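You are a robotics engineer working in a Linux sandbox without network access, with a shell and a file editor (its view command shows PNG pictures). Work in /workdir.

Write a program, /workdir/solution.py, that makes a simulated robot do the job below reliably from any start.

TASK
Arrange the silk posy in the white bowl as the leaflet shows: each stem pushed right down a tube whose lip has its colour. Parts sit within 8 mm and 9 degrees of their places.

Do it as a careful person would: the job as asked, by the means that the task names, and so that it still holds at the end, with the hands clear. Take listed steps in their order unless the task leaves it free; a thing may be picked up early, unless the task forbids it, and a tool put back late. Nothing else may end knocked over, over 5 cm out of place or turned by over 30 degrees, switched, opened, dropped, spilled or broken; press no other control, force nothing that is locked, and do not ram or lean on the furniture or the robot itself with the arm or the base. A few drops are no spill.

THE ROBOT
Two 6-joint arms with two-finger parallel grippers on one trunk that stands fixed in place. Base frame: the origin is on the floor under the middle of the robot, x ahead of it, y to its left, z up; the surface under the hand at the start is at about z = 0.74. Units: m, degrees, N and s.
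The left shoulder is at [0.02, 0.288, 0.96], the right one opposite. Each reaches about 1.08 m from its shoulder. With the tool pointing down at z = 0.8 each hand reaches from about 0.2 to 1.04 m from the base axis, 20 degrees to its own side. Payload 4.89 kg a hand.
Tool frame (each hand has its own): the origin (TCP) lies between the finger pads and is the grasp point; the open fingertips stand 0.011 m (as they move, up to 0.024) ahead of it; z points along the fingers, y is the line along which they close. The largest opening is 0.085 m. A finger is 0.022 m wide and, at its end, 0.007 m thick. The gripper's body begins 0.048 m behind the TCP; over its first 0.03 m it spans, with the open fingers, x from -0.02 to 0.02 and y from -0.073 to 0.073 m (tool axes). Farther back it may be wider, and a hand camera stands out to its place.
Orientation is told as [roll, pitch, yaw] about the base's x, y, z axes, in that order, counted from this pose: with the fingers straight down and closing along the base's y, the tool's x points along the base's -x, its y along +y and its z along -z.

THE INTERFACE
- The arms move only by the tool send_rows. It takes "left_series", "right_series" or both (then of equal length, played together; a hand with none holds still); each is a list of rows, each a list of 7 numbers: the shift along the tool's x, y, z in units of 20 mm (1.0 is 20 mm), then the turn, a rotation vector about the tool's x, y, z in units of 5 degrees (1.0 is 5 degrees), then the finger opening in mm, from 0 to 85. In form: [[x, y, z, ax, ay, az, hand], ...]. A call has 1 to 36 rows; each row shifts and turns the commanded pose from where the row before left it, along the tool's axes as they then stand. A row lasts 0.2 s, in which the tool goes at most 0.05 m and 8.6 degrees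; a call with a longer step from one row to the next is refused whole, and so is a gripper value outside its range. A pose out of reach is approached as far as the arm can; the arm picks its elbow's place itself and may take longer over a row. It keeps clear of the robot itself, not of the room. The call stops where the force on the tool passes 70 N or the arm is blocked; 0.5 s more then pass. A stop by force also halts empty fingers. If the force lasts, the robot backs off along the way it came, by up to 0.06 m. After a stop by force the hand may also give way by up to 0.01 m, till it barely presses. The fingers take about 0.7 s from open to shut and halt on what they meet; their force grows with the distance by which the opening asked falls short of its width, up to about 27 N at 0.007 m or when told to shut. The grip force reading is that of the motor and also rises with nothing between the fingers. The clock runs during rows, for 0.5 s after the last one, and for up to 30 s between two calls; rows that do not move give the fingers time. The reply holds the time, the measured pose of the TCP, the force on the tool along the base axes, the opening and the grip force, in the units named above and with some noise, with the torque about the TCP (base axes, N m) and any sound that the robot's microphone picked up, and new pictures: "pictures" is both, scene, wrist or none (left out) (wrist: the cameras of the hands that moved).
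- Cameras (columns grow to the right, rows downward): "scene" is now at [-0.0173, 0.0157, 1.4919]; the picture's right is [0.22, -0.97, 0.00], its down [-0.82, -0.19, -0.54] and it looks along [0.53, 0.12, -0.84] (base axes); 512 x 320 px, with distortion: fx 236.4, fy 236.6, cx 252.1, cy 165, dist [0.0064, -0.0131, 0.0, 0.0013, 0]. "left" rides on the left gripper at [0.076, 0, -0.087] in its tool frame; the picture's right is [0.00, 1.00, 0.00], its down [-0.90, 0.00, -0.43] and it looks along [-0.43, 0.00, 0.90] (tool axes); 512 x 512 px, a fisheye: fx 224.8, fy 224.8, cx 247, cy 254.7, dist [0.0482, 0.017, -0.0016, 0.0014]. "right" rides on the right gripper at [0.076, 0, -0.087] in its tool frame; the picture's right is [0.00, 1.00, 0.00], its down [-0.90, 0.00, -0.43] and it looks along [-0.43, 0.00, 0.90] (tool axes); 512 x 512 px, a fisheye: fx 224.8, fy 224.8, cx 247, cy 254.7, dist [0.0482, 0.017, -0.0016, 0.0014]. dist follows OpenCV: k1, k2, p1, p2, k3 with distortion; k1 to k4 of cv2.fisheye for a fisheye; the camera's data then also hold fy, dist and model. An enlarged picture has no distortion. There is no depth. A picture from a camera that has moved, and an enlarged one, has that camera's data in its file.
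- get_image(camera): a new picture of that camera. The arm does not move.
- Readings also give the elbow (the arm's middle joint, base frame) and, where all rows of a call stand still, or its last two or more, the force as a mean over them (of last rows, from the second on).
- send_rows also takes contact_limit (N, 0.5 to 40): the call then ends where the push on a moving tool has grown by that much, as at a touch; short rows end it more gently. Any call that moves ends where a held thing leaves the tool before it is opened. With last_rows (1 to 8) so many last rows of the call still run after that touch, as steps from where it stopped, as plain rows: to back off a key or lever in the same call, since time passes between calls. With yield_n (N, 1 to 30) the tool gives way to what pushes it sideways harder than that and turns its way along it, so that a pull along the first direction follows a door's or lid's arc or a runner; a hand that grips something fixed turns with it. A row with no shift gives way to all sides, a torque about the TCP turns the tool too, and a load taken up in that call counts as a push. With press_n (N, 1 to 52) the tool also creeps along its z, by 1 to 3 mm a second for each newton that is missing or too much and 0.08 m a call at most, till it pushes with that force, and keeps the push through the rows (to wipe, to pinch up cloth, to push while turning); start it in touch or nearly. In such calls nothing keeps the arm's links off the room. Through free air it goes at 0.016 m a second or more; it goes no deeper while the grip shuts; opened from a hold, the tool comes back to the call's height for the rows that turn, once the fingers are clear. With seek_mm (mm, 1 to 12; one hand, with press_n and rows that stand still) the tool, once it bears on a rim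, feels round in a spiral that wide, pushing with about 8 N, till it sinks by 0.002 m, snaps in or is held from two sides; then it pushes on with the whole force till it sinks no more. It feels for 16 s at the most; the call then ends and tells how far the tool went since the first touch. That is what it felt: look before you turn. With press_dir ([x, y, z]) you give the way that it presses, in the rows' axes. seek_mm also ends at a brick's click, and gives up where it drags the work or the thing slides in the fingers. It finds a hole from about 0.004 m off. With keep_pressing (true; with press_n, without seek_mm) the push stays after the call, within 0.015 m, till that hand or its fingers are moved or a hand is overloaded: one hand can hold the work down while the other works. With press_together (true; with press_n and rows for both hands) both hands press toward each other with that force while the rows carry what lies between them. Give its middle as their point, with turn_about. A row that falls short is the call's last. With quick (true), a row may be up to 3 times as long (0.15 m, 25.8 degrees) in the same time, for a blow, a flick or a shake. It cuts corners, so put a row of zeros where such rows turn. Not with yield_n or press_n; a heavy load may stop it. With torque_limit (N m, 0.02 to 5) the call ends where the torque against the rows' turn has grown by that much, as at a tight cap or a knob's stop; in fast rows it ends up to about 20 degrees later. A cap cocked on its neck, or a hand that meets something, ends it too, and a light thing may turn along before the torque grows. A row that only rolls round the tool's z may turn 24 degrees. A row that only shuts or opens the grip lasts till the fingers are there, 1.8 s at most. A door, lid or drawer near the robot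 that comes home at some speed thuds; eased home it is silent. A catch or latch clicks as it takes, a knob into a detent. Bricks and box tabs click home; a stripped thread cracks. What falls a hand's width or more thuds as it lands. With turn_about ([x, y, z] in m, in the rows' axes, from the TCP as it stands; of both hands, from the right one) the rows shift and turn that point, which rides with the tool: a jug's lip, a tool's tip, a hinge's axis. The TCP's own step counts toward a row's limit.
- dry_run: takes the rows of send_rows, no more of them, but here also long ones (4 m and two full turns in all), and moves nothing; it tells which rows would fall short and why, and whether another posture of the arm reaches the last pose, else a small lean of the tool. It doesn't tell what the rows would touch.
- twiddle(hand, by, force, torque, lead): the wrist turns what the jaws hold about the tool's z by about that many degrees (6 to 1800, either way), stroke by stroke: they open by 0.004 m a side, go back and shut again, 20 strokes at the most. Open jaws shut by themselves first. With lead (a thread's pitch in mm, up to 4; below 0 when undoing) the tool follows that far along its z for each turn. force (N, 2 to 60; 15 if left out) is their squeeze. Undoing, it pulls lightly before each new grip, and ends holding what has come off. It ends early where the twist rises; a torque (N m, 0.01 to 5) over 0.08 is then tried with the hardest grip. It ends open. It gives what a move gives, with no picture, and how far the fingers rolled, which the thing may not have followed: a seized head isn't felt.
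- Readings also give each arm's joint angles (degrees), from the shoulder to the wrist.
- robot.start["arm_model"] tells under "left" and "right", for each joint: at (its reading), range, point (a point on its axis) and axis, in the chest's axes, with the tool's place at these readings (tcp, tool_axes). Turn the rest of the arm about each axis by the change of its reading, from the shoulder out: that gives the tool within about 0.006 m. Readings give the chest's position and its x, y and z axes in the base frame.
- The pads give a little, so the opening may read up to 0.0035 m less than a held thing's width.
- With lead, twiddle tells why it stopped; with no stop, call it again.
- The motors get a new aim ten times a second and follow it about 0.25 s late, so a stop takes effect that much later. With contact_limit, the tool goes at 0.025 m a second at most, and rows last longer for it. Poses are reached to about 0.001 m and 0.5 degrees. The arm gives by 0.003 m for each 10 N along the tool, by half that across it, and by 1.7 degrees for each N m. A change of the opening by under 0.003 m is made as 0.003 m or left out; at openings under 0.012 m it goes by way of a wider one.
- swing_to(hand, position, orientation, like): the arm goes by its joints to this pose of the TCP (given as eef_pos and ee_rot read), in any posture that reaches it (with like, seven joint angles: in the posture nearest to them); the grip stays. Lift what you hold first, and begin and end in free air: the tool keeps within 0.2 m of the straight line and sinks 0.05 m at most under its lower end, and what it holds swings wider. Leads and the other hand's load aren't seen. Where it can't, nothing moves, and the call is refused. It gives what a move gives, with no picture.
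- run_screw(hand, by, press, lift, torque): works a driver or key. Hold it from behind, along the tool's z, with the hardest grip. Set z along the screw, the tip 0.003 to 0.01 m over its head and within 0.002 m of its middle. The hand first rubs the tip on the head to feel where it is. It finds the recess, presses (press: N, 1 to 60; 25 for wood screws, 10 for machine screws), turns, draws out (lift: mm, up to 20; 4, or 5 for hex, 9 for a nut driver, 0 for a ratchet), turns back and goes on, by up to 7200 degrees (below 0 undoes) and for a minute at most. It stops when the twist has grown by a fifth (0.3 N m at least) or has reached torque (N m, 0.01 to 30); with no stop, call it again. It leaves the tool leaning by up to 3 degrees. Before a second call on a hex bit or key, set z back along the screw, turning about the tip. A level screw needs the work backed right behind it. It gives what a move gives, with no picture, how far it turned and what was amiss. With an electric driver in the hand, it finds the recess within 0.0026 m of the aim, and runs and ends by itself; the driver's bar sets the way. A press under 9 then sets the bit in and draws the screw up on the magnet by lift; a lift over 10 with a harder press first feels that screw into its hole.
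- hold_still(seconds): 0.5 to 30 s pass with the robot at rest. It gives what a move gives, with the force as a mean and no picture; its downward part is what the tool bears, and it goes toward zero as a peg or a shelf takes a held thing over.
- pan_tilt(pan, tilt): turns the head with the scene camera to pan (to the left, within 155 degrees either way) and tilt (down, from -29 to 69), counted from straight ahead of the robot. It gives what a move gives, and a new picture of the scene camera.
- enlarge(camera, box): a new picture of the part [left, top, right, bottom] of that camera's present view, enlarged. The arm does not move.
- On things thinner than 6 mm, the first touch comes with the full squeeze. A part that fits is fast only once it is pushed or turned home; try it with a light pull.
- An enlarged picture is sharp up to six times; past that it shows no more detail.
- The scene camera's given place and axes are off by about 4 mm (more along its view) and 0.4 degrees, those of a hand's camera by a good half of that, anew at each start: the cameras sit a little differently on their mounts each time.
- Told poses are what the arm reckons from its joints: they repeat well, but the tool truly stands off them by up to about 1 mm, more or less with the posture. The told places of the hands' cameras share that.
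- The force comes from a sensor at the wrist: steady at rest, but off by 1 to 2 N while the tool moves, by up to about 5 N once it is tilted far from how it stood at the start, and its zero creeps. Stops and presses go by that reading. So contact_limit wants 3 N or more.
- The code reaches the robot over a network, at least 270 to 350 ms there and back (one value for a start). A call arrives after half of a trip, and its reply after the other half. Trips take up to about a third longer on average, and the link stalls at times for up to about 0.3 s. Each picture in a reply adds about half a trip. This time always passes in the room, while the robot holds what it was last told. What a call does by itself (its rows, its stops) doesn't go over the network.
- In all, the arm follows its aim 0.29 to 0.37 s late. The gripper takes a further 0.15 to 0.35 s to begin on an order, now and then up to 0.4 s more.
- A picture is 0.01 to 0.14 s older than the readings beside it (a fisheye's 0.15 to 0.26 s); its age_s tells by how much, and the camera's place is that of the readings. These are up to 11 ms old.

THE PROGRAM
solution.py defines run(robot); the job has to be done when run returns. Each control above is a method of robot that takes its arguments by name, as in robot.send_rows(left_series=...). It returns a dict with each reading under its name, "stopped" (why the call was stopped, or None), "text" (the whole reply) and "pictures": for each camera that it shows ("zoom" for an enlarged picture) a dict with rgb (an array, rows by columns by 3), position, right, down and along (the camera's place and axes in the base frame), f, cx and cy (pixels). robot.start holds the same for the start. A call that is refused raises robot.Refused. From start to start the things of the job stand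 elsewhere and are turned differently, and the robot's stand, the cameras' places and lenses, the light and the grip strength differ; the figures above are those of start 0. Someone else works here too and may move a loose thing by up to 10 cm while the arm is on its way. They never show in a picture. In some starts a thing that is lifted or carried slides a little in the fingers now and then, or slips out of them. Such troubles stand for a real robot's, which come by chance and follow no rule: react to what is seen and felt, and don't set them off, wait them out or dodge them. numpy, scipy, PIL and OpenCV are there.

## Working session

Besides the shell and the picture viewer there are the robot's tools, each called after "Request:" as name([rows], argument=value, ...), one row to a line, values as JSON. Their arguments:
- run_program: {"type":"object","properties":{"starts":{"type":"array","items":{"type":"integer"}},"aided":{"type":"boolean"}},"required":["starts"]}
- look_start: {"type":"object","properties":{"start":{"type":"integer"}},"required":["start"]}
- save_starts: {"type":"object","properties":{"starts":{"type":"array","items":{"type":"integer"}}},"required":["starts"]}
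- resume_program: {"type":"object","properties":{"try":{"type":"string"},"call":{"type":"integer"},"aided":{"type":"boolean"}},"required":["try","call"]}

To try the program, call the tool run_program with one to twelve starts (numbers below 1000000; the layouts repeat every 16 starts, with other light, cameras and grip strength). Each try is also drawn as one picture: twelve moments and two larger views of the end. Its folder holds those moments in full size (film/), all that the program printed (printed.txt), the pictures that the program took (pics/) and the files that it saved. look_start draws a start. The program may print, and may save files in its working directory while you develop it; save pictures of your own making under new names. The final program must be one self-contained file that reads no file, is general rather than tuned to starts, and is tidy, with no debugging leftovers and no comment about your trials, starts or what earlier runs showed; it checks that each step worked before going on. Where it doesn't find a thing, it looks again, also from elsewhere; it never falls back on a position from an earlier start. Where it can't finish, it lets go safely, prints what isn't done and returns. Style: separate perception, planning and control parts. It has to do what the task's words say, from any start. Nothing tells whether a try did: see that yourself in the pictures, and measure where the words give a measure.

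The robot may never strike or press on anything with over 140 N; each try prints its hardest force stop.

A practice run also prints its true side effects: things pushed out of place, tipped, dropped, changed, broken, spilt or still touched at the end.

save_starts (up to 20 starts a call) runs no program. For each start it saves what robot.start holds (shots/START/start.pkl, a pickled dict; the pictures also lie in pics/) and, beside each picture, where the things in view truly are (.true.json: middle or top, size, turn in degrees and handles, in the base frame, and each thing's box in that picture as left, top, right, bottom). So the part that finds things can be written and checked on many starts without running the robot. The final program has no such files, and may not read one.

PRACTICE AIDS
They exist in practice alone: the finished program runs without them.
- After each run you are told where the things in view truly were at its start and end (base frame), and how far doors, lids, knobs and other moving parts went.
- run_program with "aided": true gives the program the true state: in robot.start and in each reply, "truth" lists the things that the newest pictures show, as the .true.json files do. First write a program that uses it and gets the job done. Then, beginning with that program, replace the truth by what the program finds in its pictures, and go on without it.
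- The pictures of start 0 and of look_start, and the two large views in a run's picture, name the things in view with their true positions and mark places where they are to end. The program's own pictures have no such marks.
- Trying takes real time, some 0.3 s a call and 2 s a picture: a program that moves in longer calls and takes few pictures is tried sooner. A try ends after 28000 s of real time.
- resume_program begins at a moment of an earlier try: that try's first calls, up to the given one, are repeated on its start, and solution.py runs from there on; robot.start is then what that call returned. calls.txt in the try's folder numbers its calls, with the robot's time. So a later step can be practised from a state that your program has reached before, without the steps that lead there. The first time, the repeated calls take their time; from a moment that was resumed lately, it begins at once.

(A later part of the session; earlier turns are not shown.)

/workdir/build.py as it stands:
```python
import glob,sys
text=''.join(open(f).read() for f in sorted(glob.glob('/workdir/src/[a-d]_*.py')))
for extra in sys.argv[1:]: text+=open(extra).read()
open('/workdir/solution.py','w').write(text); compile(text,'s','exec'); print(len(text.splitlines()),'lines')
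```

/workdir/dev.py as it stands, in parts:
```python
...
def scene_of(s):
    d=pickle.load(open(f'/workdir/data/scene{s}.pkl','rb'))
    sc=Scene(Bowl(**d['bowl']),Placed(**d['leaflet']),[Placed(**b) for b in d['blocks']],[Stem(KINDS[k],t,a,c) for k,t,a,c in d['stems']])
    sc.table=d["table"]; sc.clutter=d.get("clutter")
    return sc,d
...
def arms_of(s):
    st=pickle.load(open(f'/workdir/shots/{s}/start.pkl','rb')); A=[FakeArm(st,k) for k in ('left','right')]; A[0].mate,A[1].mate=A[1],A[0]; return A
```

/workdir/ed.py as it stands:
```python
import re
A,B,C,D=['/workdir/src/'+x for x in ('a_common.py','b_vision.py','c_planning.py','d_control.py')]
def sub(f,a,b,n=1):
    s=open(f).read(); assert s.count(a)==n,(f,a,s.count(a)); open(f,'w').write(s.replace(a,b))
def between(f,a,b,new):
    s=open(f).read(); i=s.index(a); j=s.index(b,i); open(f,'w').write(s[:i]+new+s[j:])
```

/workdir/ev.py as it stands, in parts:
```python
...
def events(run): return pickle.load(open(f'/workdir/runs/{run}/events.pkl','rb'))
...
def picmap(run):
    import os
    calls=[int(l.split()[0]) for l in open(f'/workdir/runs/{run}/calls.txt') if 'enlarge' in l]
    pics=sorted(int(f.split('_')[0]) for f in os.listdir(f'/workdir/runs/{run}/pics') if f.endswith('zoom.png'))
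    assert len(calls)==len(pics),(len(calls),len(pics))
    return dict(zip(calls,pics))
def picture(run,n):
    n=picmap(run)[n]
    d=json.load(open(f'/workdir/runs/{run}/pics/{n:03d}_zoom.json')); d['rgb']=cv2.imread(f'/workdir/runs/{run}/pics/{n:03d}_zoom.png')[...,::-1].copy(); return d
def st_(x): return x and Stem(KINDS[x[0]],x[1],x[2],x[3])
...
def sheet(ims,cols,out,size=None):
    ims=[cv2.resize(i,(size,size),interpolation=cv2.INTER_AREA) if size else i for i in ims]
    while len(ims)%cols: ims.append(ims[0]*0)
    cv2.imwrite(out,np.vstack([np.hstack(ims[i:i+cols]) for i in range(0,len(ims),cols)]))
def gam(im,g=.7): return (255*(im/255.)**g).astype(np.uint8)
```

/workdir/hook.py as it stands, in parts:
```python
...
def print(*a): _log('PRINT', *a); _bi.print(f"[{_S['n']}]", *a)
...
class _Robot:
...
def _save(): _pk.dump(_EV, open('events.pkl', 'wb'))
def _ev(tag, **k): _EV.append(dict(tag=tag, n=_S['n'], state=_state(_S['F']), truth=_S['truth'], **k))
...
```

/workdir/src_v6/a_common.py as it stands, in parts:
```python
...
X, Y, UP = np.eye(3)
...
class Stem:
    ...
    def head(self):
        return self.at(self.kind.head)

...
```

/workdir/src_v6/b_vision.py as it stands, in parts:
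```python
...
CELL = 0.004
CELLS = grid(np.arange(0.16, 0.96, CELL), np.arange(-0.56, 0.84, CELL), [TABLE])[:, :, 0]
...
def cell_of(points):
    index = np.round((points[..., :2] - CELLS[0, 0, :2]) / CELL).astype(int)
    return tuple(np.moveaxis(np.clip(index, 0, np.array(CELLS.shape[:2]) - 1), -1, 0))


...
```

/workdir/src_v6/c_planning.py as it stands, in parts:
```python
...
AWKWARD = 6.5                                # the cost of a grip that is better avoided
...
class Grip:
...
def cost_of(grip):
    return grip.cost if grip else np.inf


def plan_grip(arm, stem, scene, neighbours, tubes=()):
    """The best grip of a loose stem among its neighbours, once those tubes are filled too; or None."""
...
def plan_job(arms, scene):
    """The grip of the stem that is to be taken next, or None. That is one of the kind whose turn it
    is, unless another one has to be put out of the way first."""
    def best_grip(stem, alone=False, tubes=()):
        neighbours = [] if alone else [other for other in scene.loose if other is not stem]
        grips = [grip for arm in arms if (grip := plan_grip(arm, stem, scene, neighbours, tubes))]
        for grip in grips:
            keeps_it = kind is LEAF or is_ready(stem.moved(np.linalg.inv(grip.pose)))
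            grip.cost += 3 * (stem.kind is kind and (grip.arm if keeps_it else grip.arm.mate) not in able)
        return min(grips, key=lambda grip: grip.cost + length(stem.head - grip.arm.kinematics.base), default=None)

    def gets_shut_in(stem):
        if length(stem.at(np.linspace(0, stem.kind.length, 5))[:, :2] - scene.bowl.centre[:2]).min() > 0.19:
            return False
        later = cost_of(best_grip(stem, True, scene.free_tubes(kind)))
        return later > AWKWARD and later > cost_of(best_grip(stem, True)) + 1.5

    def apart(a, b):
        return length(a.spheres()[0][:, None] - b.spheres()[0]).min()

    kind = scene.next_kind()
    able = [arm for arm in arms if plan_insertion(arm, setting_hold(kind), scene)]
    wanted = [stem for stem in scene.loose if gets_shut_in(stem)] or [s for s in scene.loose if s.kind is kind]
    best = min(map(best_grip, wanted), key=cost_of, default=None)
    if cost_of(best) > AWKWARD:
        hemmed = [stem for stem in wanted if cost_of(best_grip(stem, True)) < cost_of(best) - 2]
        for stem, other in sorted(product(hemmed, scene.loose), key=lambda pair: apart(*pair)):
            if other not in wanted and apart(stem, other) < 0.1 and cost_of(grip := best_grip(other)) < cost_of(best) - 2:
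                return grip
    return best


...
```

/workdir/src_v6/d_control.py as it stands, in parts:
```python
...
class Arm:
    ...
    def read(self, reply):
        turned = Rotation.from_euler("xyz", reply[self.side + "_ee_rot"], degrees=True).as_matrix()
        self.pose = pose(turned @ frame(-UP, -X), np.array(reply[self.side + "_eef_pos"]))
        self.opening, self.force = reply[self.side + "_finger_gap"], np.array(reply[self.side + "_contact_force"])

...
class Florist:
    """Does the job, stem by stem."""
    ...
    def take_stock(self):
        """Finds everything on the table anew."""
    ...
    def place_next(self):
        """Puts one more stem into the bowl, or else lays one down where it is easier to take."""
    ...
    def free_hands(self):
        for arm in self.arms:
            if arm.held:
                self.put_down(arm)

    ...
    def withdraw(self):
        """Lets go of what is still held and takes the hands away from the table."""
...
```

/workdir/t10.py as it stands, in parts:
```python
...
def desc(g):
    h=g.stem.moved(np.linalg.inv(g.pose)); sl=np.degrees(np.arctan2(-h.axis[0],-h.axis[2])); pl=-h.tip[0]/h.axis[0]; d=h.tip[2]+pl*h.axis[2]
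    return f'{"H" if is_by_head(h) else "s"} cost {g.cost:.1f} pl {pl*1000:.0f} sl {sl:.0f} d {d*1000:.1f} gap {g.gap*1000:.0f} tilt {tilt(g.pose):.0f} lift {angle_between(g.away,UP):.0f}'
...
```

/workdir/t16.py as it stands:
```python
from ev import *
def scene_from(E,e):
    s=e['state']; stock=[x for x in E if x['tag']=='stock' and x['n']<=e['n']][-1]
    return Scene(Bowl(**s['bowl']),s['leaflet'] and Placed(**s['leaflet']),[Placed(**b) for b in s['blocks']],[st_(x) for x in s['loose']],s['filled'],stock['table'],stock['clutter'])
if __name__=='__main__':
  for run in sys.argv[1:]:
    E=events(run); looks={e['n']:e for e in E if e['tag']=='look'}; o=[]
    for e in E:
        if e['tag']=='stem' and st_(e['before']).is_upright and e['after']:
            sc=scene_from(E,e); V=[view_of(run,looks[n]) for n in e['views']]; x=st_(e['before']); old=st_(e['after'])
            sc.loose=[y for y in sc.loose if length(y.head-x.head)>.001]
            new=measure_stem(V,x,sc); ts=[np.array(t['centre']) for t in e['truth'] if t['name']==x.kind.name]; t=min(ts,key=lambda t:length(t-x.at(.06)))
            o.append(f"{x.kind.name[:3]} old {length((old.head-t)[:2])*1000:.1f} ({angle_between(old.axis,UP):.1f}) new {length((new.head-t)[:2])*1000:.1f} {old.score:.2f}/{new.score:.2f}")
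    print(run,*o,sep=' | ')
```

```bash
cd /workdir && awk '{n=substr($0,2,4)+0} n>=80 && n<=345' runs/032_start43/dev.txt | grep -v "feel\|weigh\| pre \|bowl\|held" | cut -c1-175
```

```text
[  85  190.3]   stem leaf sprig [ 0.358 -0.281  0.757] score 0.82 dtip [-0.0, -1.3, 0.0] dhead [-0.2, -0.5, -1.6] z [2.3, 15.4] truth-me [-0.0, -2.1, -0.7] along -0.2
[  90  205.1] GRIP left leaf sprig [ 0.357 -0.281  0.755] pl 51.7 sl 64.0 side -0.0 at [-3.3, -0.0, 18.9] score 0.72 gap 0.02 cost 2.5 tilt 18
[  92  210.6]   got True 0.0045
[  94  214.4] PRINT Looking again: the leaf sprig has slipped out of the left hand.
[ 121  261.3] STOCK [ 0.5034  0.1743 -0.1508] blocks 2 leaf 0.75 leaf 0.64 leaf 0.62 lave 0.59 lave 0.55 lave 0.53 lave 0.48 crea 0.77 crea 0.69 crea 0.65 crea 0.53 pink 0.76 
[ 123  282.6]   off goal left False [-3.6, 1.3, -2.3] [ 0.38 -0.28  0.91]
[ 129  293.7]   stem leaf sprig [ 0.364 -0.282  0.767] score 0.83 dtip [0.9, -1.7, 0.0] dhead [-1.5, -3.6, -11.4] z [2.3, 15.3] truth-me [-1.1, -1.9, -0.7] along 0.9
[ 135  307.8]   stem leaf sprig [0.583 0.027 0.756] score 0.82 dtip [2.1, 2.1, 0.0] dhead [-0.6, 3.4, -1.4] z [2.3, 15.0] truth-me [1.3, -0.4, -0.4] along -0.4
[ 138  315.8] GRIP left leaf sprig [0.583 0.03  0.755] pl 51.7 sl 64.0 side -0.0 at [-3.3, -0.0, 18.9] score 0.64 gap 0.02 cost 2.7 tilt 18
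[ 140  321.4]   got True 0.0048
[ 148  335.3]   hold left pl 54.2 sl 62.8 side -0.9 at [-2.9, -0.3, 17.6] score 0.75 gap 0.0048 
[ 149  339.5] INSERT left (0, 180)
[ 151  345.8]   inserted False 1 aside 0 gap 0.0045
[ 156  354.9]   hold left pl 51.9 sl 62.7 side -0.8 at [-2.8, -0.5, 17.5] score 0.76 gap 0.0045 
[ 157  359.1] INSERT left (0, 180)
[ 168  383.9]   inserted True 2 aside 0 gap 0.0189
[ 175  399.4]   stem leaf sprig [ 0.362 -0.285  0.755] score 0.84 dtip [-0.9, 0.6, 0.8] dhead [-0.6, 0.7, 3.0] z [3.1, 18.3] truth-me [-0.4, -2.5, -2.9] along -0.2
[ 178  405.0] GRIP right leaf sprig [ 0.362 -0.285  0.758] pl 40.9 sl -82.0 side -0.0 at [0.9, -0.0, 18.4] score 0.75 gap 0.02 cost 3.8 tilt 1
[ 180  410.8]   got True 0.0045
[ 183  417.3] PUT DOWN right
[ 189  439.3]   off goal left False [-4.5, 0.4, -1.9] [ 0.41 -0.3   0.91]
[ 195  450.4]   stem leaf sprig [ 0.384 -0.304  0.762] score 0.81 dtip [1.2, -0.8, -4.3] dhead [0.9, -0.9, -6.9] z [2.3, 15.0] truth-me [-0.9, -2.0, -0.4] along 0.8
[ 199  465.6] GRIP left leaf sprig [ 0.385 -0.305  0.755] pl 51.7 sl 64.0 side -0.0 at [-3.3, -0.0, 18.9] score 0.75 gap 0.02 cost 2.8 tilt 18
[ 201  471.2]   got True 0.0045
[ 209  488.4]   hold left pl 51.0 sl 62.7 side 0.1 at [-2.5, 0.1, 16.7] score 0.79 gap 0.0045 
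[ 210  494.7] INSERT left (3, 180)
[ 221  516.7]   inserted True 3 aside 0 gap 0.0189
[ 229  531.8]   stem leaf sprig [0.589 0.294 0.753] score 0.85 dtip [3.6, 2.8, 0.0] dhead [1.7, 3.9, 3.2] z [2.3, 16.6] truth-me [1.5, -0.9, -1.5] along 0.1
[ 229  531.8]   stem cream rose [0.616 0.419 0.76 ] score 0.78 dtip [2.0, 1.8, 0.0] dhead [2.9, 1.8, -1.4] z [2.3, 18.7] truth-me [-0.6, -0.9, -0.6] along -1.1
[ 232  542.0] GRIP left cream rose [0.619 0.421 0.759] pl 71.2 sl 82.0 side 0.0 at [-1.2, -0.0, 20.3] score 0.53 gap 0.02 cost 2.7 tilt 10
[ 234  547.5]   got True 0.0045
[ 237  554.0] PUT DOWN left
[ 249  584.4]   stem leaf sprig [0.59  0.298 0.757] score 0.81 dtip [-0.1, -0.4, 0.0] dhead [-0.3, -0.4, -0.4] z [2.3, 16.2] truth-me [1.7, -0.4, -1.2] along -0.4
[ 254  598.0] GRIP left leaf sprig [0.59  0.297 0.756] pl 51.7 sl 64.0 side 0.0 at [-3.3, -0.0, 18.9] score 0.62 gap 0.02 cost 1.6 tilt 18
[ 256  603.7]   got True 0.0045
[ 264  619.4]   hold left pl 51.9 sl 63.4 side 1.4 at [-2.5, 0.8, 17.1] score 0.67 gap 0.0045 
[ 265  626.5] INSERT left None
[ 265  626.5] PRINT Looking again: the left hand cannot bring the leaf sprig to a tube.
[ 265  626.5] PUT DOWN left
[ 294  675.4] STOCK [0.5027 0.1745 0.0215] blocks 2 leaf 0.71 lave 0.58 lave 0.54 lave 0.54 lave 0.54 crea 0.73 crea 0.72 crea 0.69 crea 0.67 pink 0.79 pink 0.75 pink 0.74 pin
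[ 301  702.7]   stem leaf sprig [0.703 0.527 0.757] score 0.78 dtip [1.5, -0.6, 0.6] dhead [0.9, -0.5, 1.2] z [3.7, 18.6] truth-me [2.1, 0.5, -3.3] along -1.0
[ 304  712.4] GRIP left leaf sprig [0.704 0.527 0.759] pl 51.7 sl 64.0 side 0.0 at [-3.3, -0.0, 18.9] score 0.71 gap 0.02 cost 0.8 tilt 17
[ 306  718.3]   got True 0.0045
[ 314  734.7]   hold left pl 53.3 sl 64.3 side -0.2 at [-3.7, -0.4, 19.8] score 0.70 gap 0.0045 
[ 315  741.7] INSERT left (2, 180)
[ 328  766.7]   inserted True 4 aside 0 gap 0.0189
[ 334  789.8]   stem pink rose [0.548 0.045 0.757] score 0.82 dtip [-0.3, 0.2, 0.0] dhead [-0.2, -1.0, -0.4] z [2.3, 17.1] truth-me [-2.1, 0.1, 0.5] along -2.1
[ 339  814.8] GRIP left pink rose [0.548 0.044 0.757] pl 47.2 sl 106.0 side -0.0 at [2.6, -0.0, 21.2] score 0.71 gap 0.02 cost 8.9 tilt 22
[ 341  820.4]   got True 0.0045
[ 344  826.9] PUT DOWN left
```

```bash
cd /workdir && export OMP_NUM_THREADS=1 && sed -i 's|def f(D): return .*|def f(D): return np.nanmean(np.hstack([v.sample(k.colour,st.head+D[:,None,:3]+r*(D[:,None,3:]-dd))-v.sample(k.colour,st.head+D[:,None,:3]+r*(D[:,None,3:]+dd)) for v,r in R if len(r) for dd in (.002,.004,.006)]),1)|; s|d,q=maximise(f,\[0,0,0\],\[.005\]\*3,12); out.append(.*|d,q=maximise(f,[0,0,0,k.width/2],[.005]*3+[.002],16); rad,d=d[3],d[:3]; out.append(f"{k.name[:3]} {length(np.cross(d,st.axis))*1000:.1f},{d@st.axis*1000:+.1f} r{rad*1000:.0f}")|' verify.py && python3 verify.py 032; for s in 28 30 42 43 32 35 36 37; do tail -12 runs/032_start$s/dev.txt | grep -B9 "inserted True 17" | grep " hold \|True left" | tr '\n' ' ' | cut -c14-190; echo; done
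```

```text
032_start28 | [0.551 0.074] | pin 6.4,-1.7 r17 | pin 5.9,-1.4 r17 | pin 6.8,-0.9 r18 | pin 5.8,+0.2 r17 | red 6.3,+5.9 r21
032_start30 | [0.561 0.098] | pin 7.0,-1.6 r17 | pin 7.7,-0.8 r17 | pin 5.0,-0.2 r17 | pin 5.6,-0.1 r18 | red 6.5,+8.6 r21
032_start32 | [0.5   0.176] | pin 8.0,+0.6 r17 | pin 6.4,-0.2 r17 | pin 1.7,-0.2 r17 | pin 6.1,+0.5 r17 | red 5.6,+9.7 r21
032_start35 | [0.58  0.106] | pin 7.3,-0.5 r18 | pin 7.3,-0.3 r18 | pin 6.1,-1.4 r17 | pin 5.2,-0.4 r18 | red 5.9,+9.3 r22
032_start36 | [0.594 0.114] | pin 4.7,-0.7 r18 | pin 7.2,+0.1 r18 | pin 6.6,-0.7 r18 | pin 4.5,-0.3 r18 | red 7.8,+9.9 r22
032_start37 | [0.553 0.175] | pin 7.6,+0.9 r17 | pin 7.4,+1.2 r18 | pin 7.4,+0.3 r18 | pin 6.3,+0.7 r18 | red 3.0,+10.8 r22
032_start42 | [0.572 0.144] | pin 8.7,-0.7 r18 | pin 5.5,-0.5 r18 | pin 5.6,-0.8 r18 | pin 8.1,+2.5 r18 | red 4.2,+8.8 r22
032_start43 | [0.504 0.174] | pin 5.7,+0.2 r17 | pin 4.3,+0.6 r17 | pin 4.0,+0.3 r17 | pin 4.2,+0.4 r18 | red 7.4,+11.0 r22
   hold right pl 145.7 sl 12.6 side -0.3 at [-1.0, -1.5, 12.2] score 0.75 gap 0.0451  [ 768 1787.7]   feel right True left 6.2 tip off 0.8 [2.0, 2.1, 1.0] 0.0451 

   hold right pl 145.8 sl 9.8 side -0.1 at [1.4, -0.6, 11.8] score 0.70 gap 0.0448  [ 909 2094.2]   feel right True left 6.7 tip off 1.0 [0.1, 0.0, -0.1] 0.0448 

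   hold left pl 144.2 sl 12.3 side -0.5 at [0.4, 0.2, 11.9] score 0.75 gap 0.0452  [ 785 1903.2]   feel left True left 7.3 tip off 0.7 [1.1, -0.5, -0.9] 0.0452 

   hold right pl 147.7 sl 11.6 side -0.4 at [0.8, -0.6, 11.8] score 0.75 gap 0.0444  [ 946 2212.9]   feel right True left 7.4 tip off 0.3 [0.3, 0.2, 1.0] 0.0444 

   hold right pl 146.5 sl 12.2 side 0.6 at [-0.1, 0.4, 12.0] score 0.72 gap 0.0452  [ 800 1782.2]   feel right True left 6.5 tip off 0.6 [-0.3, -1.8, -0.8] 0.0452 

   hold right pl 147.1 sl 12.1 side 0.4 at [0.1, 0.8, 12.0] score 0.77 gap 0.0452  [ 841 1950.5]   feel right True left 5.6 tip off 0.5 [0.1, 0.6, 0.1] 0.0452 

   hold right pl 146.2 sl 12.1 side 0.4 at [-0.1, 0.7, 12.0] score 0.69 gap 0.0449  [ 796 1811.2]   feel right True left 6.0 tip off 1.0 [-0.2, -0.3, 0.2] 0.0449 

   hold right pl 144.7 sl 11.5 side -0.5 at [0.7, 0.1, 11.9] score 0.70 gap 0.045  [ 812 1819.9]   feel right True left 5.9 tip off 0.9 [0.3, 0.2, 0.5] 0.045 
```

View /tmp/ends.png

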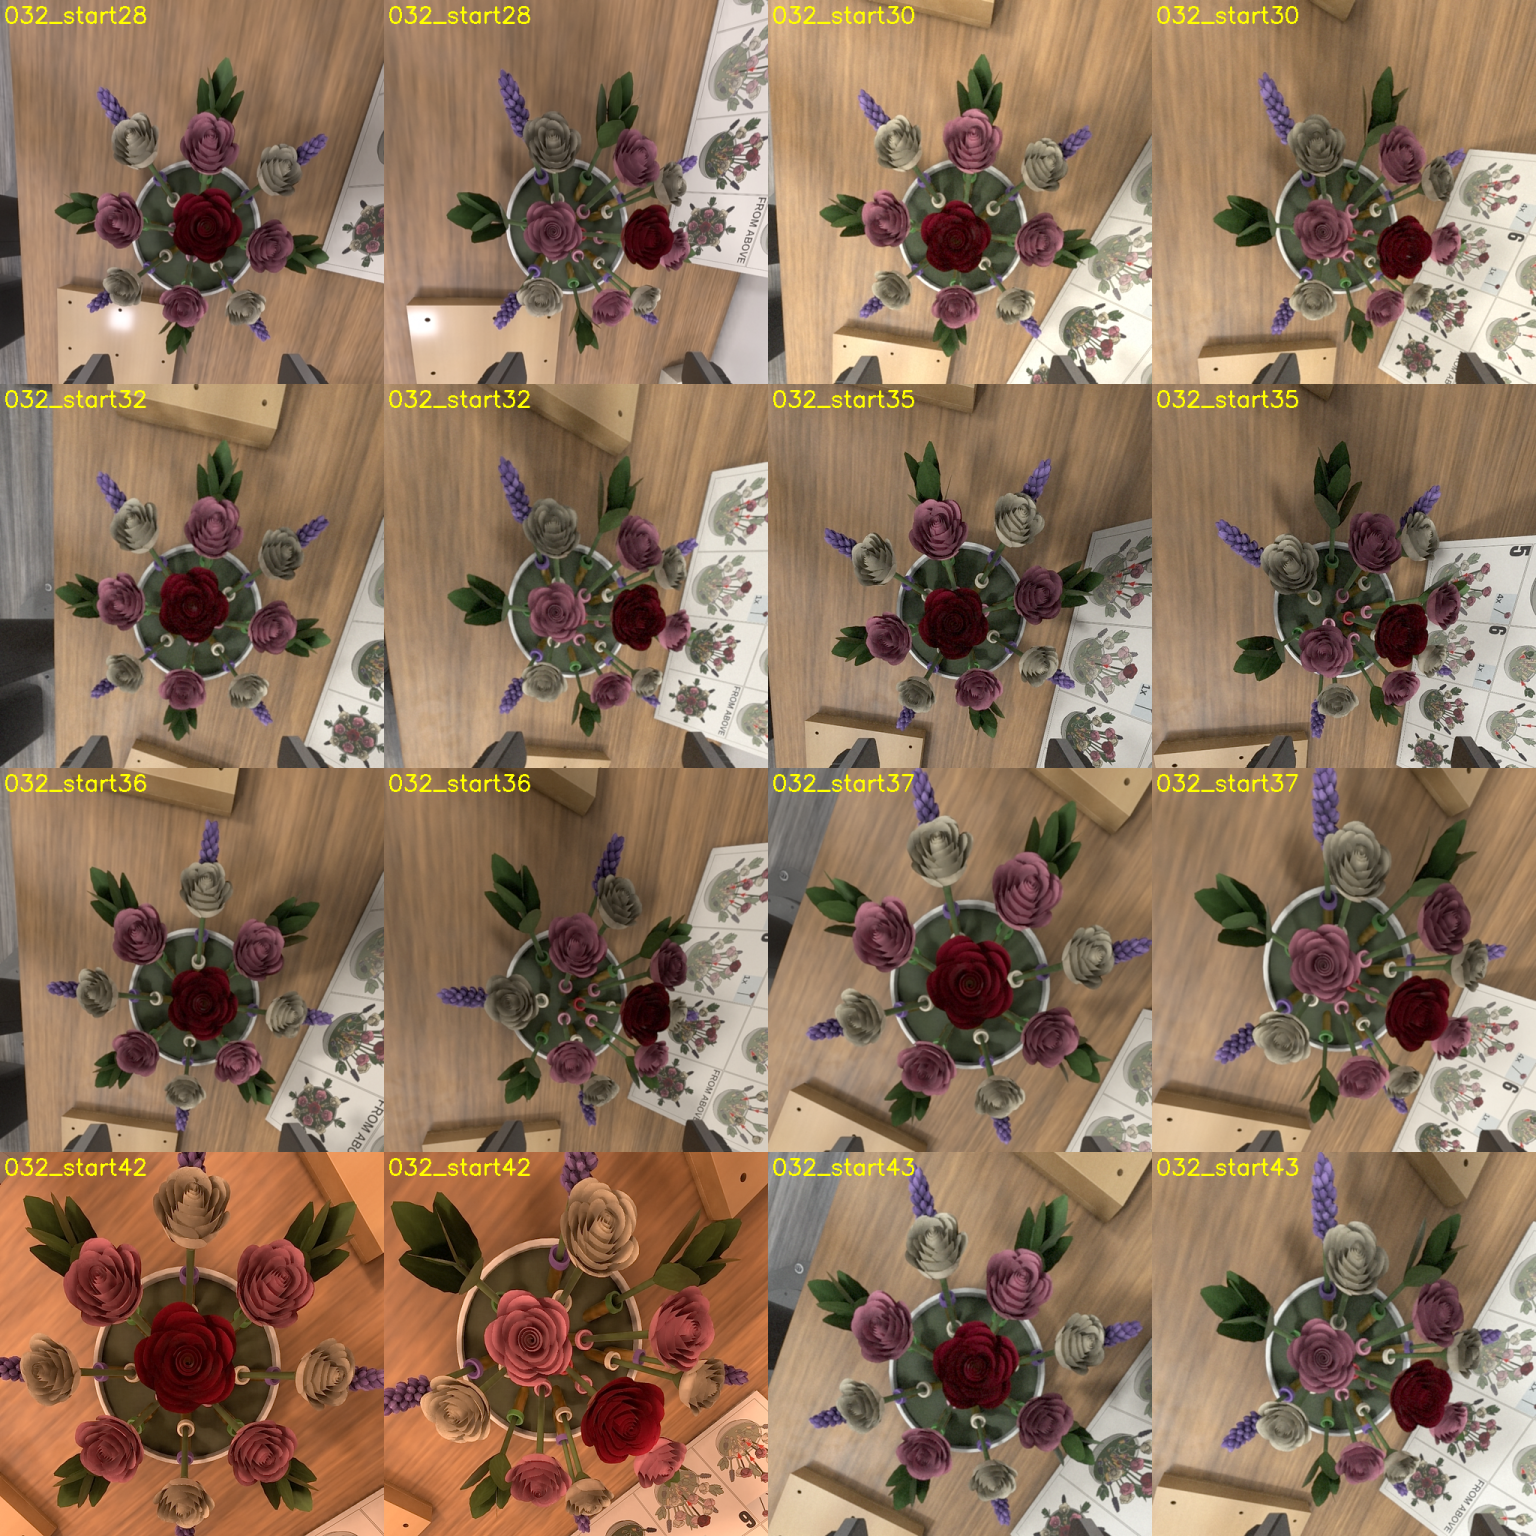

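```bash
cd /workdir && export OMP_NUM_THREADS=1 && ls -d runs/*start1 runs/*start17 runs/*start33 runs/*start15; cat > t36.py <<'E'
from ev import *
import os
for run in sorted(os.path.basename(f) for s in (1,17,33) for f in glob.glob(f'runs/*_start{s}')):
    if not os.path.exists(f'runs/{run}/events.pkl'): print(run,'no events', open(f'runs/{run}/printed.txt').read()[:900]); continue
    T={int(l.split()[0]):float(l.split()[1]) for l in open(f'runs/{run}/calls.txt')}
    last=None; print(run)
    for e in events(run):
        for t in e['truth']:
            if t['name']=='cream rose' and t['centre'][0]<.42 and t['centre'][1]<-.1:
                k=(tuple(t['centre']),t['yaw'])
                if k!=last: print('  ',e['n'],T.get(e['n']),k)
                last=k; ln=e['n']
    print('   last seen',ln,T.get(ln))
E
python3 t36.py | cut -c1-200 | head -70
```

```text
runs/002_start1
runs/006_start1
runs/007_start15
runs/012_start15
runs/013_start15
runs/014_start15
runs/016_start17
runs/017_start17
runs/022_start33
runs/023_start33Traceback (most recent call last):
  File "/workdir/t36.py", line 4, in <module>
    if not os.path.exists(f'runs/{run}/events.pkl'): print(run,'no events', open(f'runs/{run}/printed.txt').read()[:900]); continue
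                                                                            ~~~~^^^^^^^^^^^^^^^^^^^^^^^^^^^
FileNotFoundError: [Errno 2] No such file or directory: 'runs/002_start1/printed.txt'
```

```bash
cd /workdir && export OMP_NUM_THREADS=1 && sed -i "s|print(run,'no events', open(f'runs/{run}/printed.txt').read()\[:900\])|print(run,'no events', os.path.exists(f'runs/{run}/printed.txt') and open(f'runs/{run}/printed.txt').read()[:1200])|" t36.py; python3 t36.py | cut -c1-200 | head -70; cat runs/023_start33/solution.py | tail -20; tail -3 runs/023_start33/calls.txt; tail -3 runs/017_start17/calls.txt
```

```text
002_start1 no events False
006_start1 no events  left err mm [-0.5  0.6  0.3] deg [-0.1 -0.1 -0.1] F [0.2, -0.2, -0.2] gap 0.0853 0.1 q [-33.4, -6.3, 0.0, 106.6, 100.2, 90.1, -33.4] t 3.2
 right err mm [-0.3 -0.2  0.5] deg [0. 0. 0.] F [0.6, 0.2, -0.4] gap 0.0853 0.1 q [0.8, -6.2, 0.0, 108.0, 101.8, 90.0, 0.8] t 4.7
 right err mm [ 0.5  0.6 -0.4] deg [-0.  -0.2  0.1] F [0.2, -0.9, -0.4] gap 0.0853 0.0 q [22.0, 5.6, 0.0, 96.3, 101.7, 89.9, 22.0] t 7.4
 right err mm [-0.3 -0.6 -0.3] deg [-0.1 -0.  -0.2] F [0.3, -0.5, -0.2] gap 0.0853 0.1 q [37.2, 22.2, 0.0, 75.4, 97.7, 90.0, 37.1] t 9.9
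 right err mm [ 0.  -0.7  0.7] deg [-0.1  0.   0.3] F [-0.4, -0.2, -0.3] gap 0.0853 0.0 q [28.6, 46.5, 0.0, 36.1, 82.7, 89.9, 28.9] t 12.6
 right err mm [0.3 0.3 1.2] deg [-0.   0.1 -0.3] F [0.1, -0.2, -0.7] gap 0.0853 0.1 q [15.9, 29.4, 0.0, 64.6, 94.1, 90.0, 15.5] t 15.1
 right err mm [ 0.1 -0.5  1. ] deg [0.2 0.2 0.1] F [0.0, 0.7, -0.6] gap 0.0853 0.0 q [0.6, 20.5, 0.0, 77.7, 98.4, 90.2, 0.7] t 17.8
 right err mm [-0.3  0.9  0. ] deg [-0.1 -0.2 -0.3] F [0.9, -0.1, -0.3] gap 0.0853 0.0 q [39.3, 36.2, 0.0, 66.0, 102.1, 89.8, 39.0] t 21.8
 right err mm [0.2 0.1 0.4] deg [ 0.2 -0.1  0.2] F [0.3, -0.9, -0.4] gap 0.0853 0.1 q [43.3, 41.1, 0.0, 69.5, 1
016_start17
   28 43.4 ((0.319, -0.153, 0.752), -17.0)
   last seen 68 147.1
017_start17 no events s 155.8 [0.3892, -0.2617, 0.7698] [[0.319, -0.153, 0.752]] False
close 157.8 [0.3892, -0.2617, 0.7698] [[0.319, -0.153, 0.752]] False
close 159.1 [0.3892, -0.2617, 0.7698] [[0.319, -0.153, 0.752]] False
close 160.3 [0.3892, -0.2617, 0.7698] [[0.319, -0.153, 0.752]] False
lift 161.8 [0.3893, -0.2615, 0.7794] [[0.319, -0.153, 0.752]] False
lift 163.3 [0.389, -0.2618, 0.7896] [[0.272, -0.176, 0.71]] False
lift 164.8 [0.3891, -0.2614, 0.7999] [[0.447, -0.35, 0.012]] True

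022_start33
   28 45.2 ((0.319, -0.153, 0.752), -17.0)
   last seen 70 154.7
023_start33 no events [ 0.3892 -0.263   0.7702] [[-0.4, 0.91, -0.12], [0.87, 0.42, 0.26], [0.28, -0.0, -0.96]]
start [('leaf', [0.394, -0.268, 0.75], 20.0), ('crea', [0.319, -0.153, 0.752], -17.0)]
up moved [-0.2  0.3  8. ] F [ 0.6 -1.   0.6] 0.0044 
0 [('leaf', [0.394, -0.268, 0.758], 20.0), ('crea', [0.319, -0.153, 0.752], -17.0)]
up moved [-0.2 -0.4  7.8] F [ 0.3 -1.2  1.1] 0.0044 
1 [('leaf', [0.393, -0.268, 0.766], 20.0), ('crea', [0.389, -0.354, 0.055], -134.0)]
up moved [-0.3  0.4  7.9] F [ 0.6 -1.2  0.8] 0.0 heard: thud stopped in row 3 (right hand): the held thing left the tool; the commanded pose is now the measured one
2 [('leaf', [0.394, -0.261, 0.75], 21.0), ('crea', [0.449, -0.35, 0.011], 38.0)]
up moved [ 0.  -0.1  7.9] F [ 0.4 -1.2  1.3] 0.0 
3 [('leaf', [0.393, -0.262, 0.75], 21.0), ('crea', [0.449, -0.35, 0.011], 38.0)]

        s.read(s.r.send_rows(**{s.side+'_series':[row]*n+[[0]*6+[s.gap]]*still},**k)); t=s.rep['text']
        extra=t[t.find('head pan'):].split('truth')[0].split(']',1)[-1].strip().replace('\n',' ')[:260]
        print(tag,'moved',((s.p-p0)*1000).round(1),'F',s.f,s.rep[s.side+'_finger_gap'],extra)
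    def truth(s,name,near):
        r=s.r.get_image(camera=s.side); t=min([t for t in r['truth'] if t['name']==name],key=lambda t:np.linalg.norm(np.array(t['centre'][:2])-near)); print('  ',t['centre'],t['yaw'],t.get('tilt'))
def goto(h,R,p,n=4,tag='',**k):
    rv=Rotation.from_matrix(h.R.T@R).as_rotvec(degrees=True)/n; rows=[]; Rc=h.R; d=(np.array(p)-h.p)/n
    for i in range(n): rows.append([*map(float,Rc.T@d/.02),*map(float,rv/5),h.gap]); Rc=Rc@Rotation.from_rotvec(rv,degrees=True).as_matrix()
    h.read(h.r.send_rows(**{h.side+'_series':rows+[[0]*6+[h.gap]]},**k)); print(tag,'left',((np.array(p)-h.p)*1000).round(1),h.f,h.rep[h.side+'_finger_gap'],h.rep['stopped'])
def unit(v): v=np.array(v,float); return v/np.linalg.norm(v)

def run(robot):
    h=H(robot,'right',0)
    def tr(tag):
        r=robot.get_image(camera='right')
        print(tag,[(t['name'][:4],t['centre'],t['yaw']) for t in r['truth'] if t['centre'][1]<-.1 and t['name'][:4] in('crea','leaf')])
    print(h.p,h.R.round(2).tolist())
    tr('start')
    for i in range(4):
        h.go([0,0,.008],2,'up'); tr(i)
82 173.0 s get_image
83 174.8 s send_rows
84 175.2 s get_image
76 161.8 s send_rows
77 163.3 s send_rows
78 164.8 s send_rows
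```

```bash
cd /workdir && export OMP_NUM_THREADS=1 && ls runs/023_start33/pics | tail -12; ls runs/017_start17/pics | tail -20 | tr '\n' ' '; grep -v "feel\|weigh\| pre " runs/022_start33/dev.txt | sed -n 1,24p | cut -c1-170; python3 - <<'E'
from t16 import *
E=events('022_start33'); e=[e for e in E if e['tag']=='stock'][0]
t=e['table']; xs=CELLS[t.any(1),0,0]; ys=CELLS[0,t.any(0),1]; print('table x',xs.min(),xs.max(),'y',ys.min(),ys.max())
for s in e['state']['loose']:
    x=st_(s)
    if x.head[1]<0: print(x.kind.name,x.tip.round(3),x.head.round(3))
print(e['state']['blocks'])
E
```

```text
098_right.json
098_right.png
100_right.json
100_right.png
102_right.json
102_right.png
105_right.json
105_right.png
107_right.json
107_right.png
093_right.json 093_right.png 093_scene.json 093_scene.png 094_right.json 094_right.png 095_right.json 095_right.png 096_right.json 096_right.png 097_right.json 097_right.png 098_right.json 098_right.png 099_right.json 099_right.png [  43   83.1]   bowl ([-0.2, -0.2], 0.1) [0, 2, 16, 16, 0, 0, 0, 6, 16, 16, 0, 0]
[  43   83.1] STOCK [0.518  0.1475 2.2997] blocks 2 leaf 0.76 leaf 0.75 leaf 0.75 leaf 0.71 lave 0.51 lave 0.51 lave 0.50 lave 0.48 crea 0.76 crea 0.75 crea 0.72 crea 0.6
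[  49  103.7]   stem pink rose [0.607 0.003 0.763] score 0.85 dtip [-2.0, 0.5, 0.0] dhead [-1.5, 0.4, -3.5] z [2.3, 19.2] truth-me [0.3, 0.7, -0.7] along 0.0
[  52  109.3] GRIP left pink rose [0.606 0.003 0.759] pl 72.2 sl 70.0 side -0.0 at [-2.1, -0.0, 17.7] score 0.64 gap 0.014 cost 2.0 tilt 13
[  54  114.9]   got True 0.0044
[  57  121.5] PUT DOWN left
[  70  154.3]   stem leaf sprig [ 0.406 -0.3    0.759] score 0.84 dtip [-0.6, 0.9, 0.0] dhead [-0.7, 0.7, -0.6] z [2.3, 18.0] truth-me [2.7, 1.2, -2.4] along -0.3
[  73  160.2] GRIP right leaf sprig [ 0.405 -0.3    0.758] pl 51.7 sl 64.0 side 0.0 at [-3.3, -0.0, 18.9] score 0.76 gap 0.02 cost 0.8 tilt 16
[  75  166.1]   got True 0.0044
[  76  168.6]    stop: stopped in row 9 (right hand): the held thing left the tool; the commanded pose is now the measured one
[  76  168.6]    TEXT 0], [0.0001, 0.0, 1.0]] head pan, tilt: [14.3, 56.3] heard: thud stopped in row 9 (right hand): the held thing left the tool; the commanded pose is 
[  77  169.9] PRINT Looking again: the leaf sprig has slipped out of the right hand.
[ 103  209.7]   bowl ([0.1, 0.2], -0.2) [0, 0, 10, 11, 0, 0, 0, 8, 17, 16, 8, 0]
[ 103  209.7] STOCK [0.5181 0.1473 2.2652] blocks 2 leaf 0.77 leaf 0.73 leaf 0.72 leaf 0.72 lave 0.52 lave 0.51 lave 0.50 lave 0.47 crea 0.74 crea 0.71 crea 0.69 pink 0.7
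[ 112  237.1]   stem leaf sprig [ 0.411 -0.29   0.761] score 0.89 dtip [-0.6, 1.1, 0.0] dhead [-1.2, 0.0, -3.4] z [2.3, 17.3] truth-me [1.8, 0.5, -1.9] along 0.1
[ 115  243.0] GRIP left leaf sprig [ 0.41  -0.29   0.757] pl 51.7 sl 64.0 side 0.0 at [-3.3, 0.0, 18.9] score 0.77 gap 0.02 cost 0.9 tilt 17
[ 117  248.7]   got True 0.0048
[ 125  262.8]   held score 0.77 dtip [-1.7, 0.1, 1.3] dhead [-0.7, 0.5, 1.5] truth-me [1.0, -2.9, -2.5] along -0.4
[ 125  262.8]   hold left pl 50.4 sl 63.4 side 0.1 at [-3.2, -0.7, 18.4] score 0.77 gap 0.0048
[ 126  266.8] INSERT left (1, 180)
[ 130  276.6]   bowl ([0.1, 0.1], -0.1) [16]
[ 138  295.2]   inserted True 1
[ 146  312.4]   stem leaf sprig [0.364 0.285 0.758] score 0.86 dtip [-1.0, -0.3, -1.3] dhead [-0.9, -0.8, -0.2] z [0.4, 17.4] truth-me [-0.2, 3.7, -1.3] along 1.8
[ 149  319.7] GRIP left leaf sprig [0.363 0.285 0.757] pl 51.7 sl 64.0 side -0.0 at [-3.3, -0.0, 18.9] score 0.73 gap 0.02 cost 1.7 tilt 16
table x 0.30000000000000016 0.8240000000000006 y -0.42399999999999993 0.7720000000000011
leaf sprig [ 0.367 -0.216  0.742] [ 0.406 -0.3    0.759]
lavender stem [ 0.5   -0.029  0.748] [ 0.5   -0.029  0.843]
lavender stem [ 0.437 -0.179  0.748] [ 0.437 -0.179  0.843]
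cream rose [0.373 0.08  0.742] [ 0.356 -0.029  0.755]
cream rose [ 0.337 -0.096  0.743] [ 0.303 -0.201  0.756]
pink rose [ 0.6   -0.275  0.742] [ 0.604 -0.405  0.76 ]
[{'x': np.float64(0.4632054982122586), 'y': np.float64(0.4676728929167922), 'yaw': np.float64(0.018427609184982475)}, {'x': np.float64(0.504597816630195), 'y': np.float64(-0.10218065825286633), 'yaw': np.float64(1.8289645539858632)}]
```

```bash
cd /workdir && export OMP_NUM_THREADS=1 && python3 - <<'E'
from ev import *
ims=[gam(picture('022_start33',n)['rgb'][...,::-1]) for n in (65,68,70) if n in picmap('022_start33')]
ims+=[gam(cv2.imread(f'runs/023_start33/pics/{n:03d}_right.png')) for n in (98,100,102)]
ims+=[gam(cv2.imread(f'runs/017_start17/pics/{n:03d}_right.png')) for n in (97,98,99)]
print(len(ims)); sheet(ims,3,'/tmp/fall.png',440)
E
```

```text
8
```

View /tmp/fall.png

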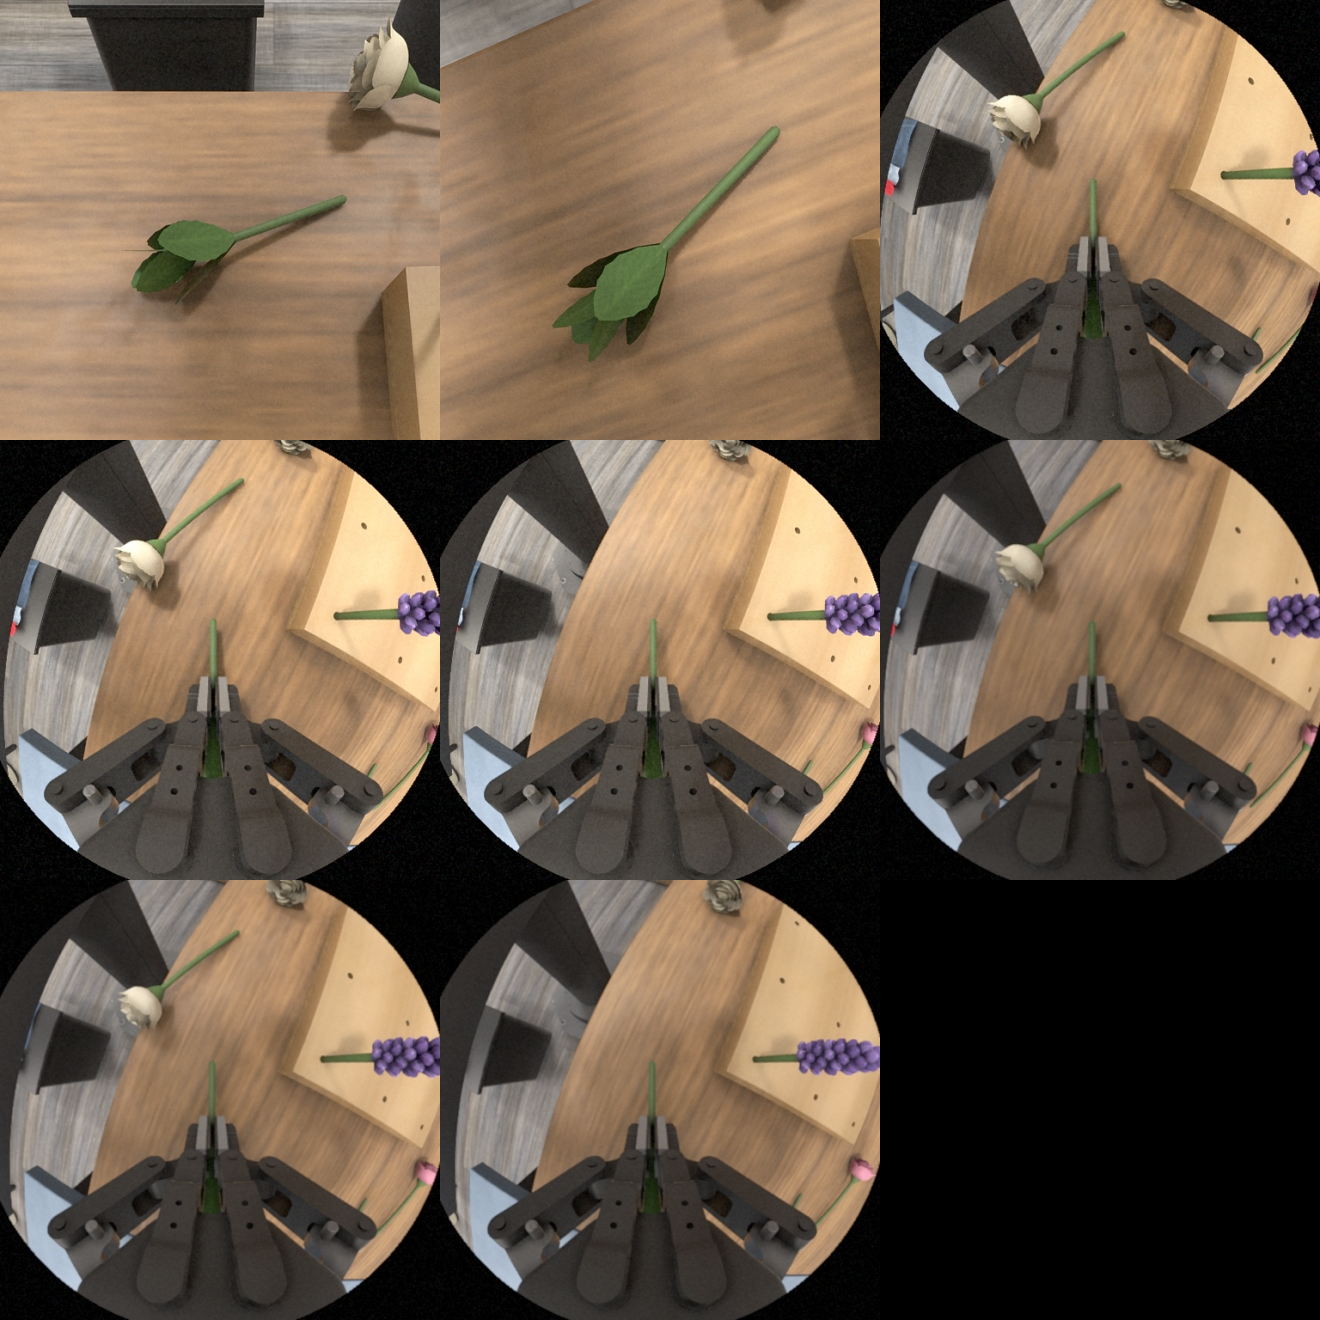

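```bash
cd /workdir && export OMP_NUM_THREADS=1 && python3 - <<'E'
from dev import *
for s in range(16):
    sc,d=scene_of(s); t=sc.table; xs=CELLS[t.any(1),0,0]; ys=CELLS[0,t.any(0),1]
    D=CELL*(ndimage.distance_transform_edt(t)-ndimage.distance_transform_edt(~t))
    print(s,f'x {xs.min():.3f} {xs.max():.3f} y {ys.min():.3f} {ys.max():.3f}',[f'{x.kind.name[:4]} {x.head[:2].round(3)} h{D[cell_of(x.head)]*1000:.0f} t{D[cell_of(x.tip)]*1000:.0f}' for x in sc.loose if D[cell_of(x.head)]<.035])
E
cat runs/013_start15/printed.txt runs/014_start15/printed.txt | cut -c1-200 | head -40
```

```text
0 x 0.300 0.780 y -0.424 0.772 []
1 x 0.300 0.820 y -0.424 0.772 ['leaf [0.318 0.096] h20 t108', 'crea [0.296 0.545] h-4 t96', 'crea [ 0.302 -0.2  ] h8 t40', 'pink [ 0.603 -0.404] h24 t156']
2 x 0.348 0.872 y -0.424 0.772 []
3 x 0.300 0.756 y -0.476 0.720 []
4 x 0.352 0.860 y -0.476 0.720 ['leaf [0.37  0.406] h20 t32', 'leaf [0.376 0.297] h28 t40', 'leaf [0.348 0.079] h-4 t88', 'pink [ 0.374 -0.161] h28 t24']
5 x 0.348 0.872 y -0.424 0.772 ['crea [ 0.369 -0.229] h24 t56']
6 x 0.300 0.820 y -0.424 0.772 ['leaf [0.296 0.573] h-4 t80']
7 x 0.300 0.820 y -0.424 0.772 ['crea [0.323 0.492] h28 t36', 'pink [ 0.319 -0.082] h24 t32']
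8 x 0.348 0.864 y -0.476 0.720 ['pink [0.373 0.321] h28 t28', 'pink [ 0.355 -0.071] h12 t60']
9 x 0.300 0.824 y -0.424 0.772 ['pink [0.311 0.03 ] h16 t68']
10 x 0.348 0.872 y -0.476 0.724 ['crea [0.356 0.025] h12 t4']
11 x 0.300 0.796 y -0.424 0.772 ['crea [0.327 0.377] h32 t60', 'red  [0.328 0.674] h32 t52']
12 x 0.300 0.824 y -0.424 0.772 ['pink [ 0.309 -0.223] h12 t48']
13 x 0.300 0.732 y -0.476 0.720 ['red  [0.326 0.232] h32 t148']
14 x 0.300 0.820 y -0.476 0.720 ['pink [0.319 0.168] h24 t44', 'pink [ 0.325 -0.251] h28 t76', 'red  [0.316 0.411] h20 t64']
15 x 0.300 0.824 y -0.424 0.776 ['leaf [0.292 0.142] h-8 t84', 'crea [ 0.315 -0.035] h20 t64', 'crea [0.318 0.434] h24 t36']
Traceback (most recent call last):
  File "solution.py", line 3, in run
    print(r['t'], r['left_eef_pos'], [(t['name'],t['centre']) for t in r.get('truth',[]) if 'leaf s' in t['name']])
          ~^^^^^
KeyError: 't'
0 [0.513, 0.6816, 0.8779] [-0.2, 0.0, -0.1] [[0.565, 0.676, 0.75]]
2 [0.5258, 0.6834, 0.868] [-0.5, 0.4, 0.3] [[0.565, 0.676, 0.75]]
4 [0.538, 0.6848, 0.8572] [0.0, 0.4, 0.3] [[0.506, 0.776, 0.746]]
6 [0.5499, 0.6868, 0.8471] [-0.4, -0.9, 0.3] [[0.423, 0.741, 0.01]]
8 [0.5627, 0.689, 0.8365] [0.0, -1.1, 0.6] [[0.423, 0.741, 0.01]]
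```

```bash
cd /workdir && export OMP_NUM_THREADS=1 && cat > e6.py <<'E'
from ed import *
sub(C,'''    """The grip of the stem that is to be taken next, or None. That is one of the kind whose turn it
    is, unless another one has to be put out of the way first."""''','''    """The grip of the stem that is to be taken next, or None. That is one of the kind whose turn it
    is, unless another one has to be put in a safer place or out of the way first."""''')
sub(C,'''    def gets_shut_in(stem):''','''    def may_roll_off(stem):
        either_side = stem.head + np.outer([0.012, -0.012], np.cross(UP, stem.axis))
        return scene.table[cell_of(either_side)].sum() == 1 and cost_of(best_grip(stem)) < AWKWARD

    def gets_shut_in(stem):''')
sub(C,'''    wanted = [stem for stem in scene.loose if gets_shut_in(stem)] or [s for s in scene.loose if s.kind is kind]
''','''    wanted = ([stem for stem in scene.loose if may_roll_off(stem)] or [stem for stem in scene.loose if gets_shut_in(stem)]
              or [stem for stem in scene.loose if stem.kind is kind])
''')
E
python3 e6.py; python3 - <<'E'
from dev import *
import t10
for s in range(16):
    sc,d=scene_of(s); A=arms_of(s)
    for x in sc.loose:
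        if sc.table[cell_of(x.head+np.outer([.012,-.012],np.cross(UP,x.axis)))].sum()==1:
            print(s,x.kind.name,x.head.round(3),[(a.side,(g:=plan_grip(a,x,sc,[o for o in sc.loose if o is not x])) and t10.desc(g)) for a in A])
E
cp hook.py hook_short.py; cat >> hook_short.py <<'E'

def run(robot):
    f = _S['F'] = Florist(_Robot(robot)); f.take_stock()
    for i in range(4):
        try: f.place_next()
        except Trouble as t: print(t); f.free_hands(); f.take_stock()
    f.withdraw(); _ev('end'); _save()
E
python3 build.py hook_short.py
```

```text
1 cream rose [0.296 0.545 0.758] [('left', 's cost 1.7 pl 60 sl 94 d 18.5 gap 20 tilt 11 lift 24'), ('right', 'H cost 88.2 pl 143 sl -85 d 12.4 gap 4 tilt 45 lift 90')]
1 cream rose [ 0.302 -0.2    0.754] [('left', 's cost 1.6 pl 50 sl 82 d 20.5 gap 20 tilt 2 lift 24'), ('right', 's cost 1.6 pl 50 sl 82 d 20.5 gap 20 tilt 2 lift 24')]
4 leaf sprig [0.348 0.079 0.761] [('left', 's cost 1.4 pl 48 sl 64 d 18.5 gap 20 tilt 15 lift 24'), ('right', 's cost 0.9 pl 48 sl 64 d 18.5 gap 20 tilt 15 lift 24')]
6 leaf sprig [0.296 0.573 0.754] [('left', 's cost 5.1 pl 40 sl 82 d 20.5 gap 20 tilt 1 lift 24'), ('right', None)]
8 pink rose [ 0.355 -0.071  0.764] [('left', 's cost 0.8 pl 80 sl 82 d 13.0 gap 20 tilt 1 lift 24'), ('right', 's cost 0.7 pl 80 sl 82 d 13.0 gap 20 tilt 1 lift 24')]
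10 cream rose [0.356 0.025 0.766] [('left', 's cost 0.8 pl 50 sl 82 d 16.0 gap 20 tilt 4 lift 24'), ('right', 's cost 0.8 pl 50 sl 82 d 16.0 gap 20 tilt 4 lift 24')]
12 pink rose [ 0.309 -0.223  0.765] [('left', 's cost 0.9 pl 70 sl 82 d 13.0 gap 20 tilt 0 lift 24'), ('right', 's cost 1.0 pl 70 sl 82 d 16.0 gap 20 tilt 10 lift 24')]
1944 lines
```

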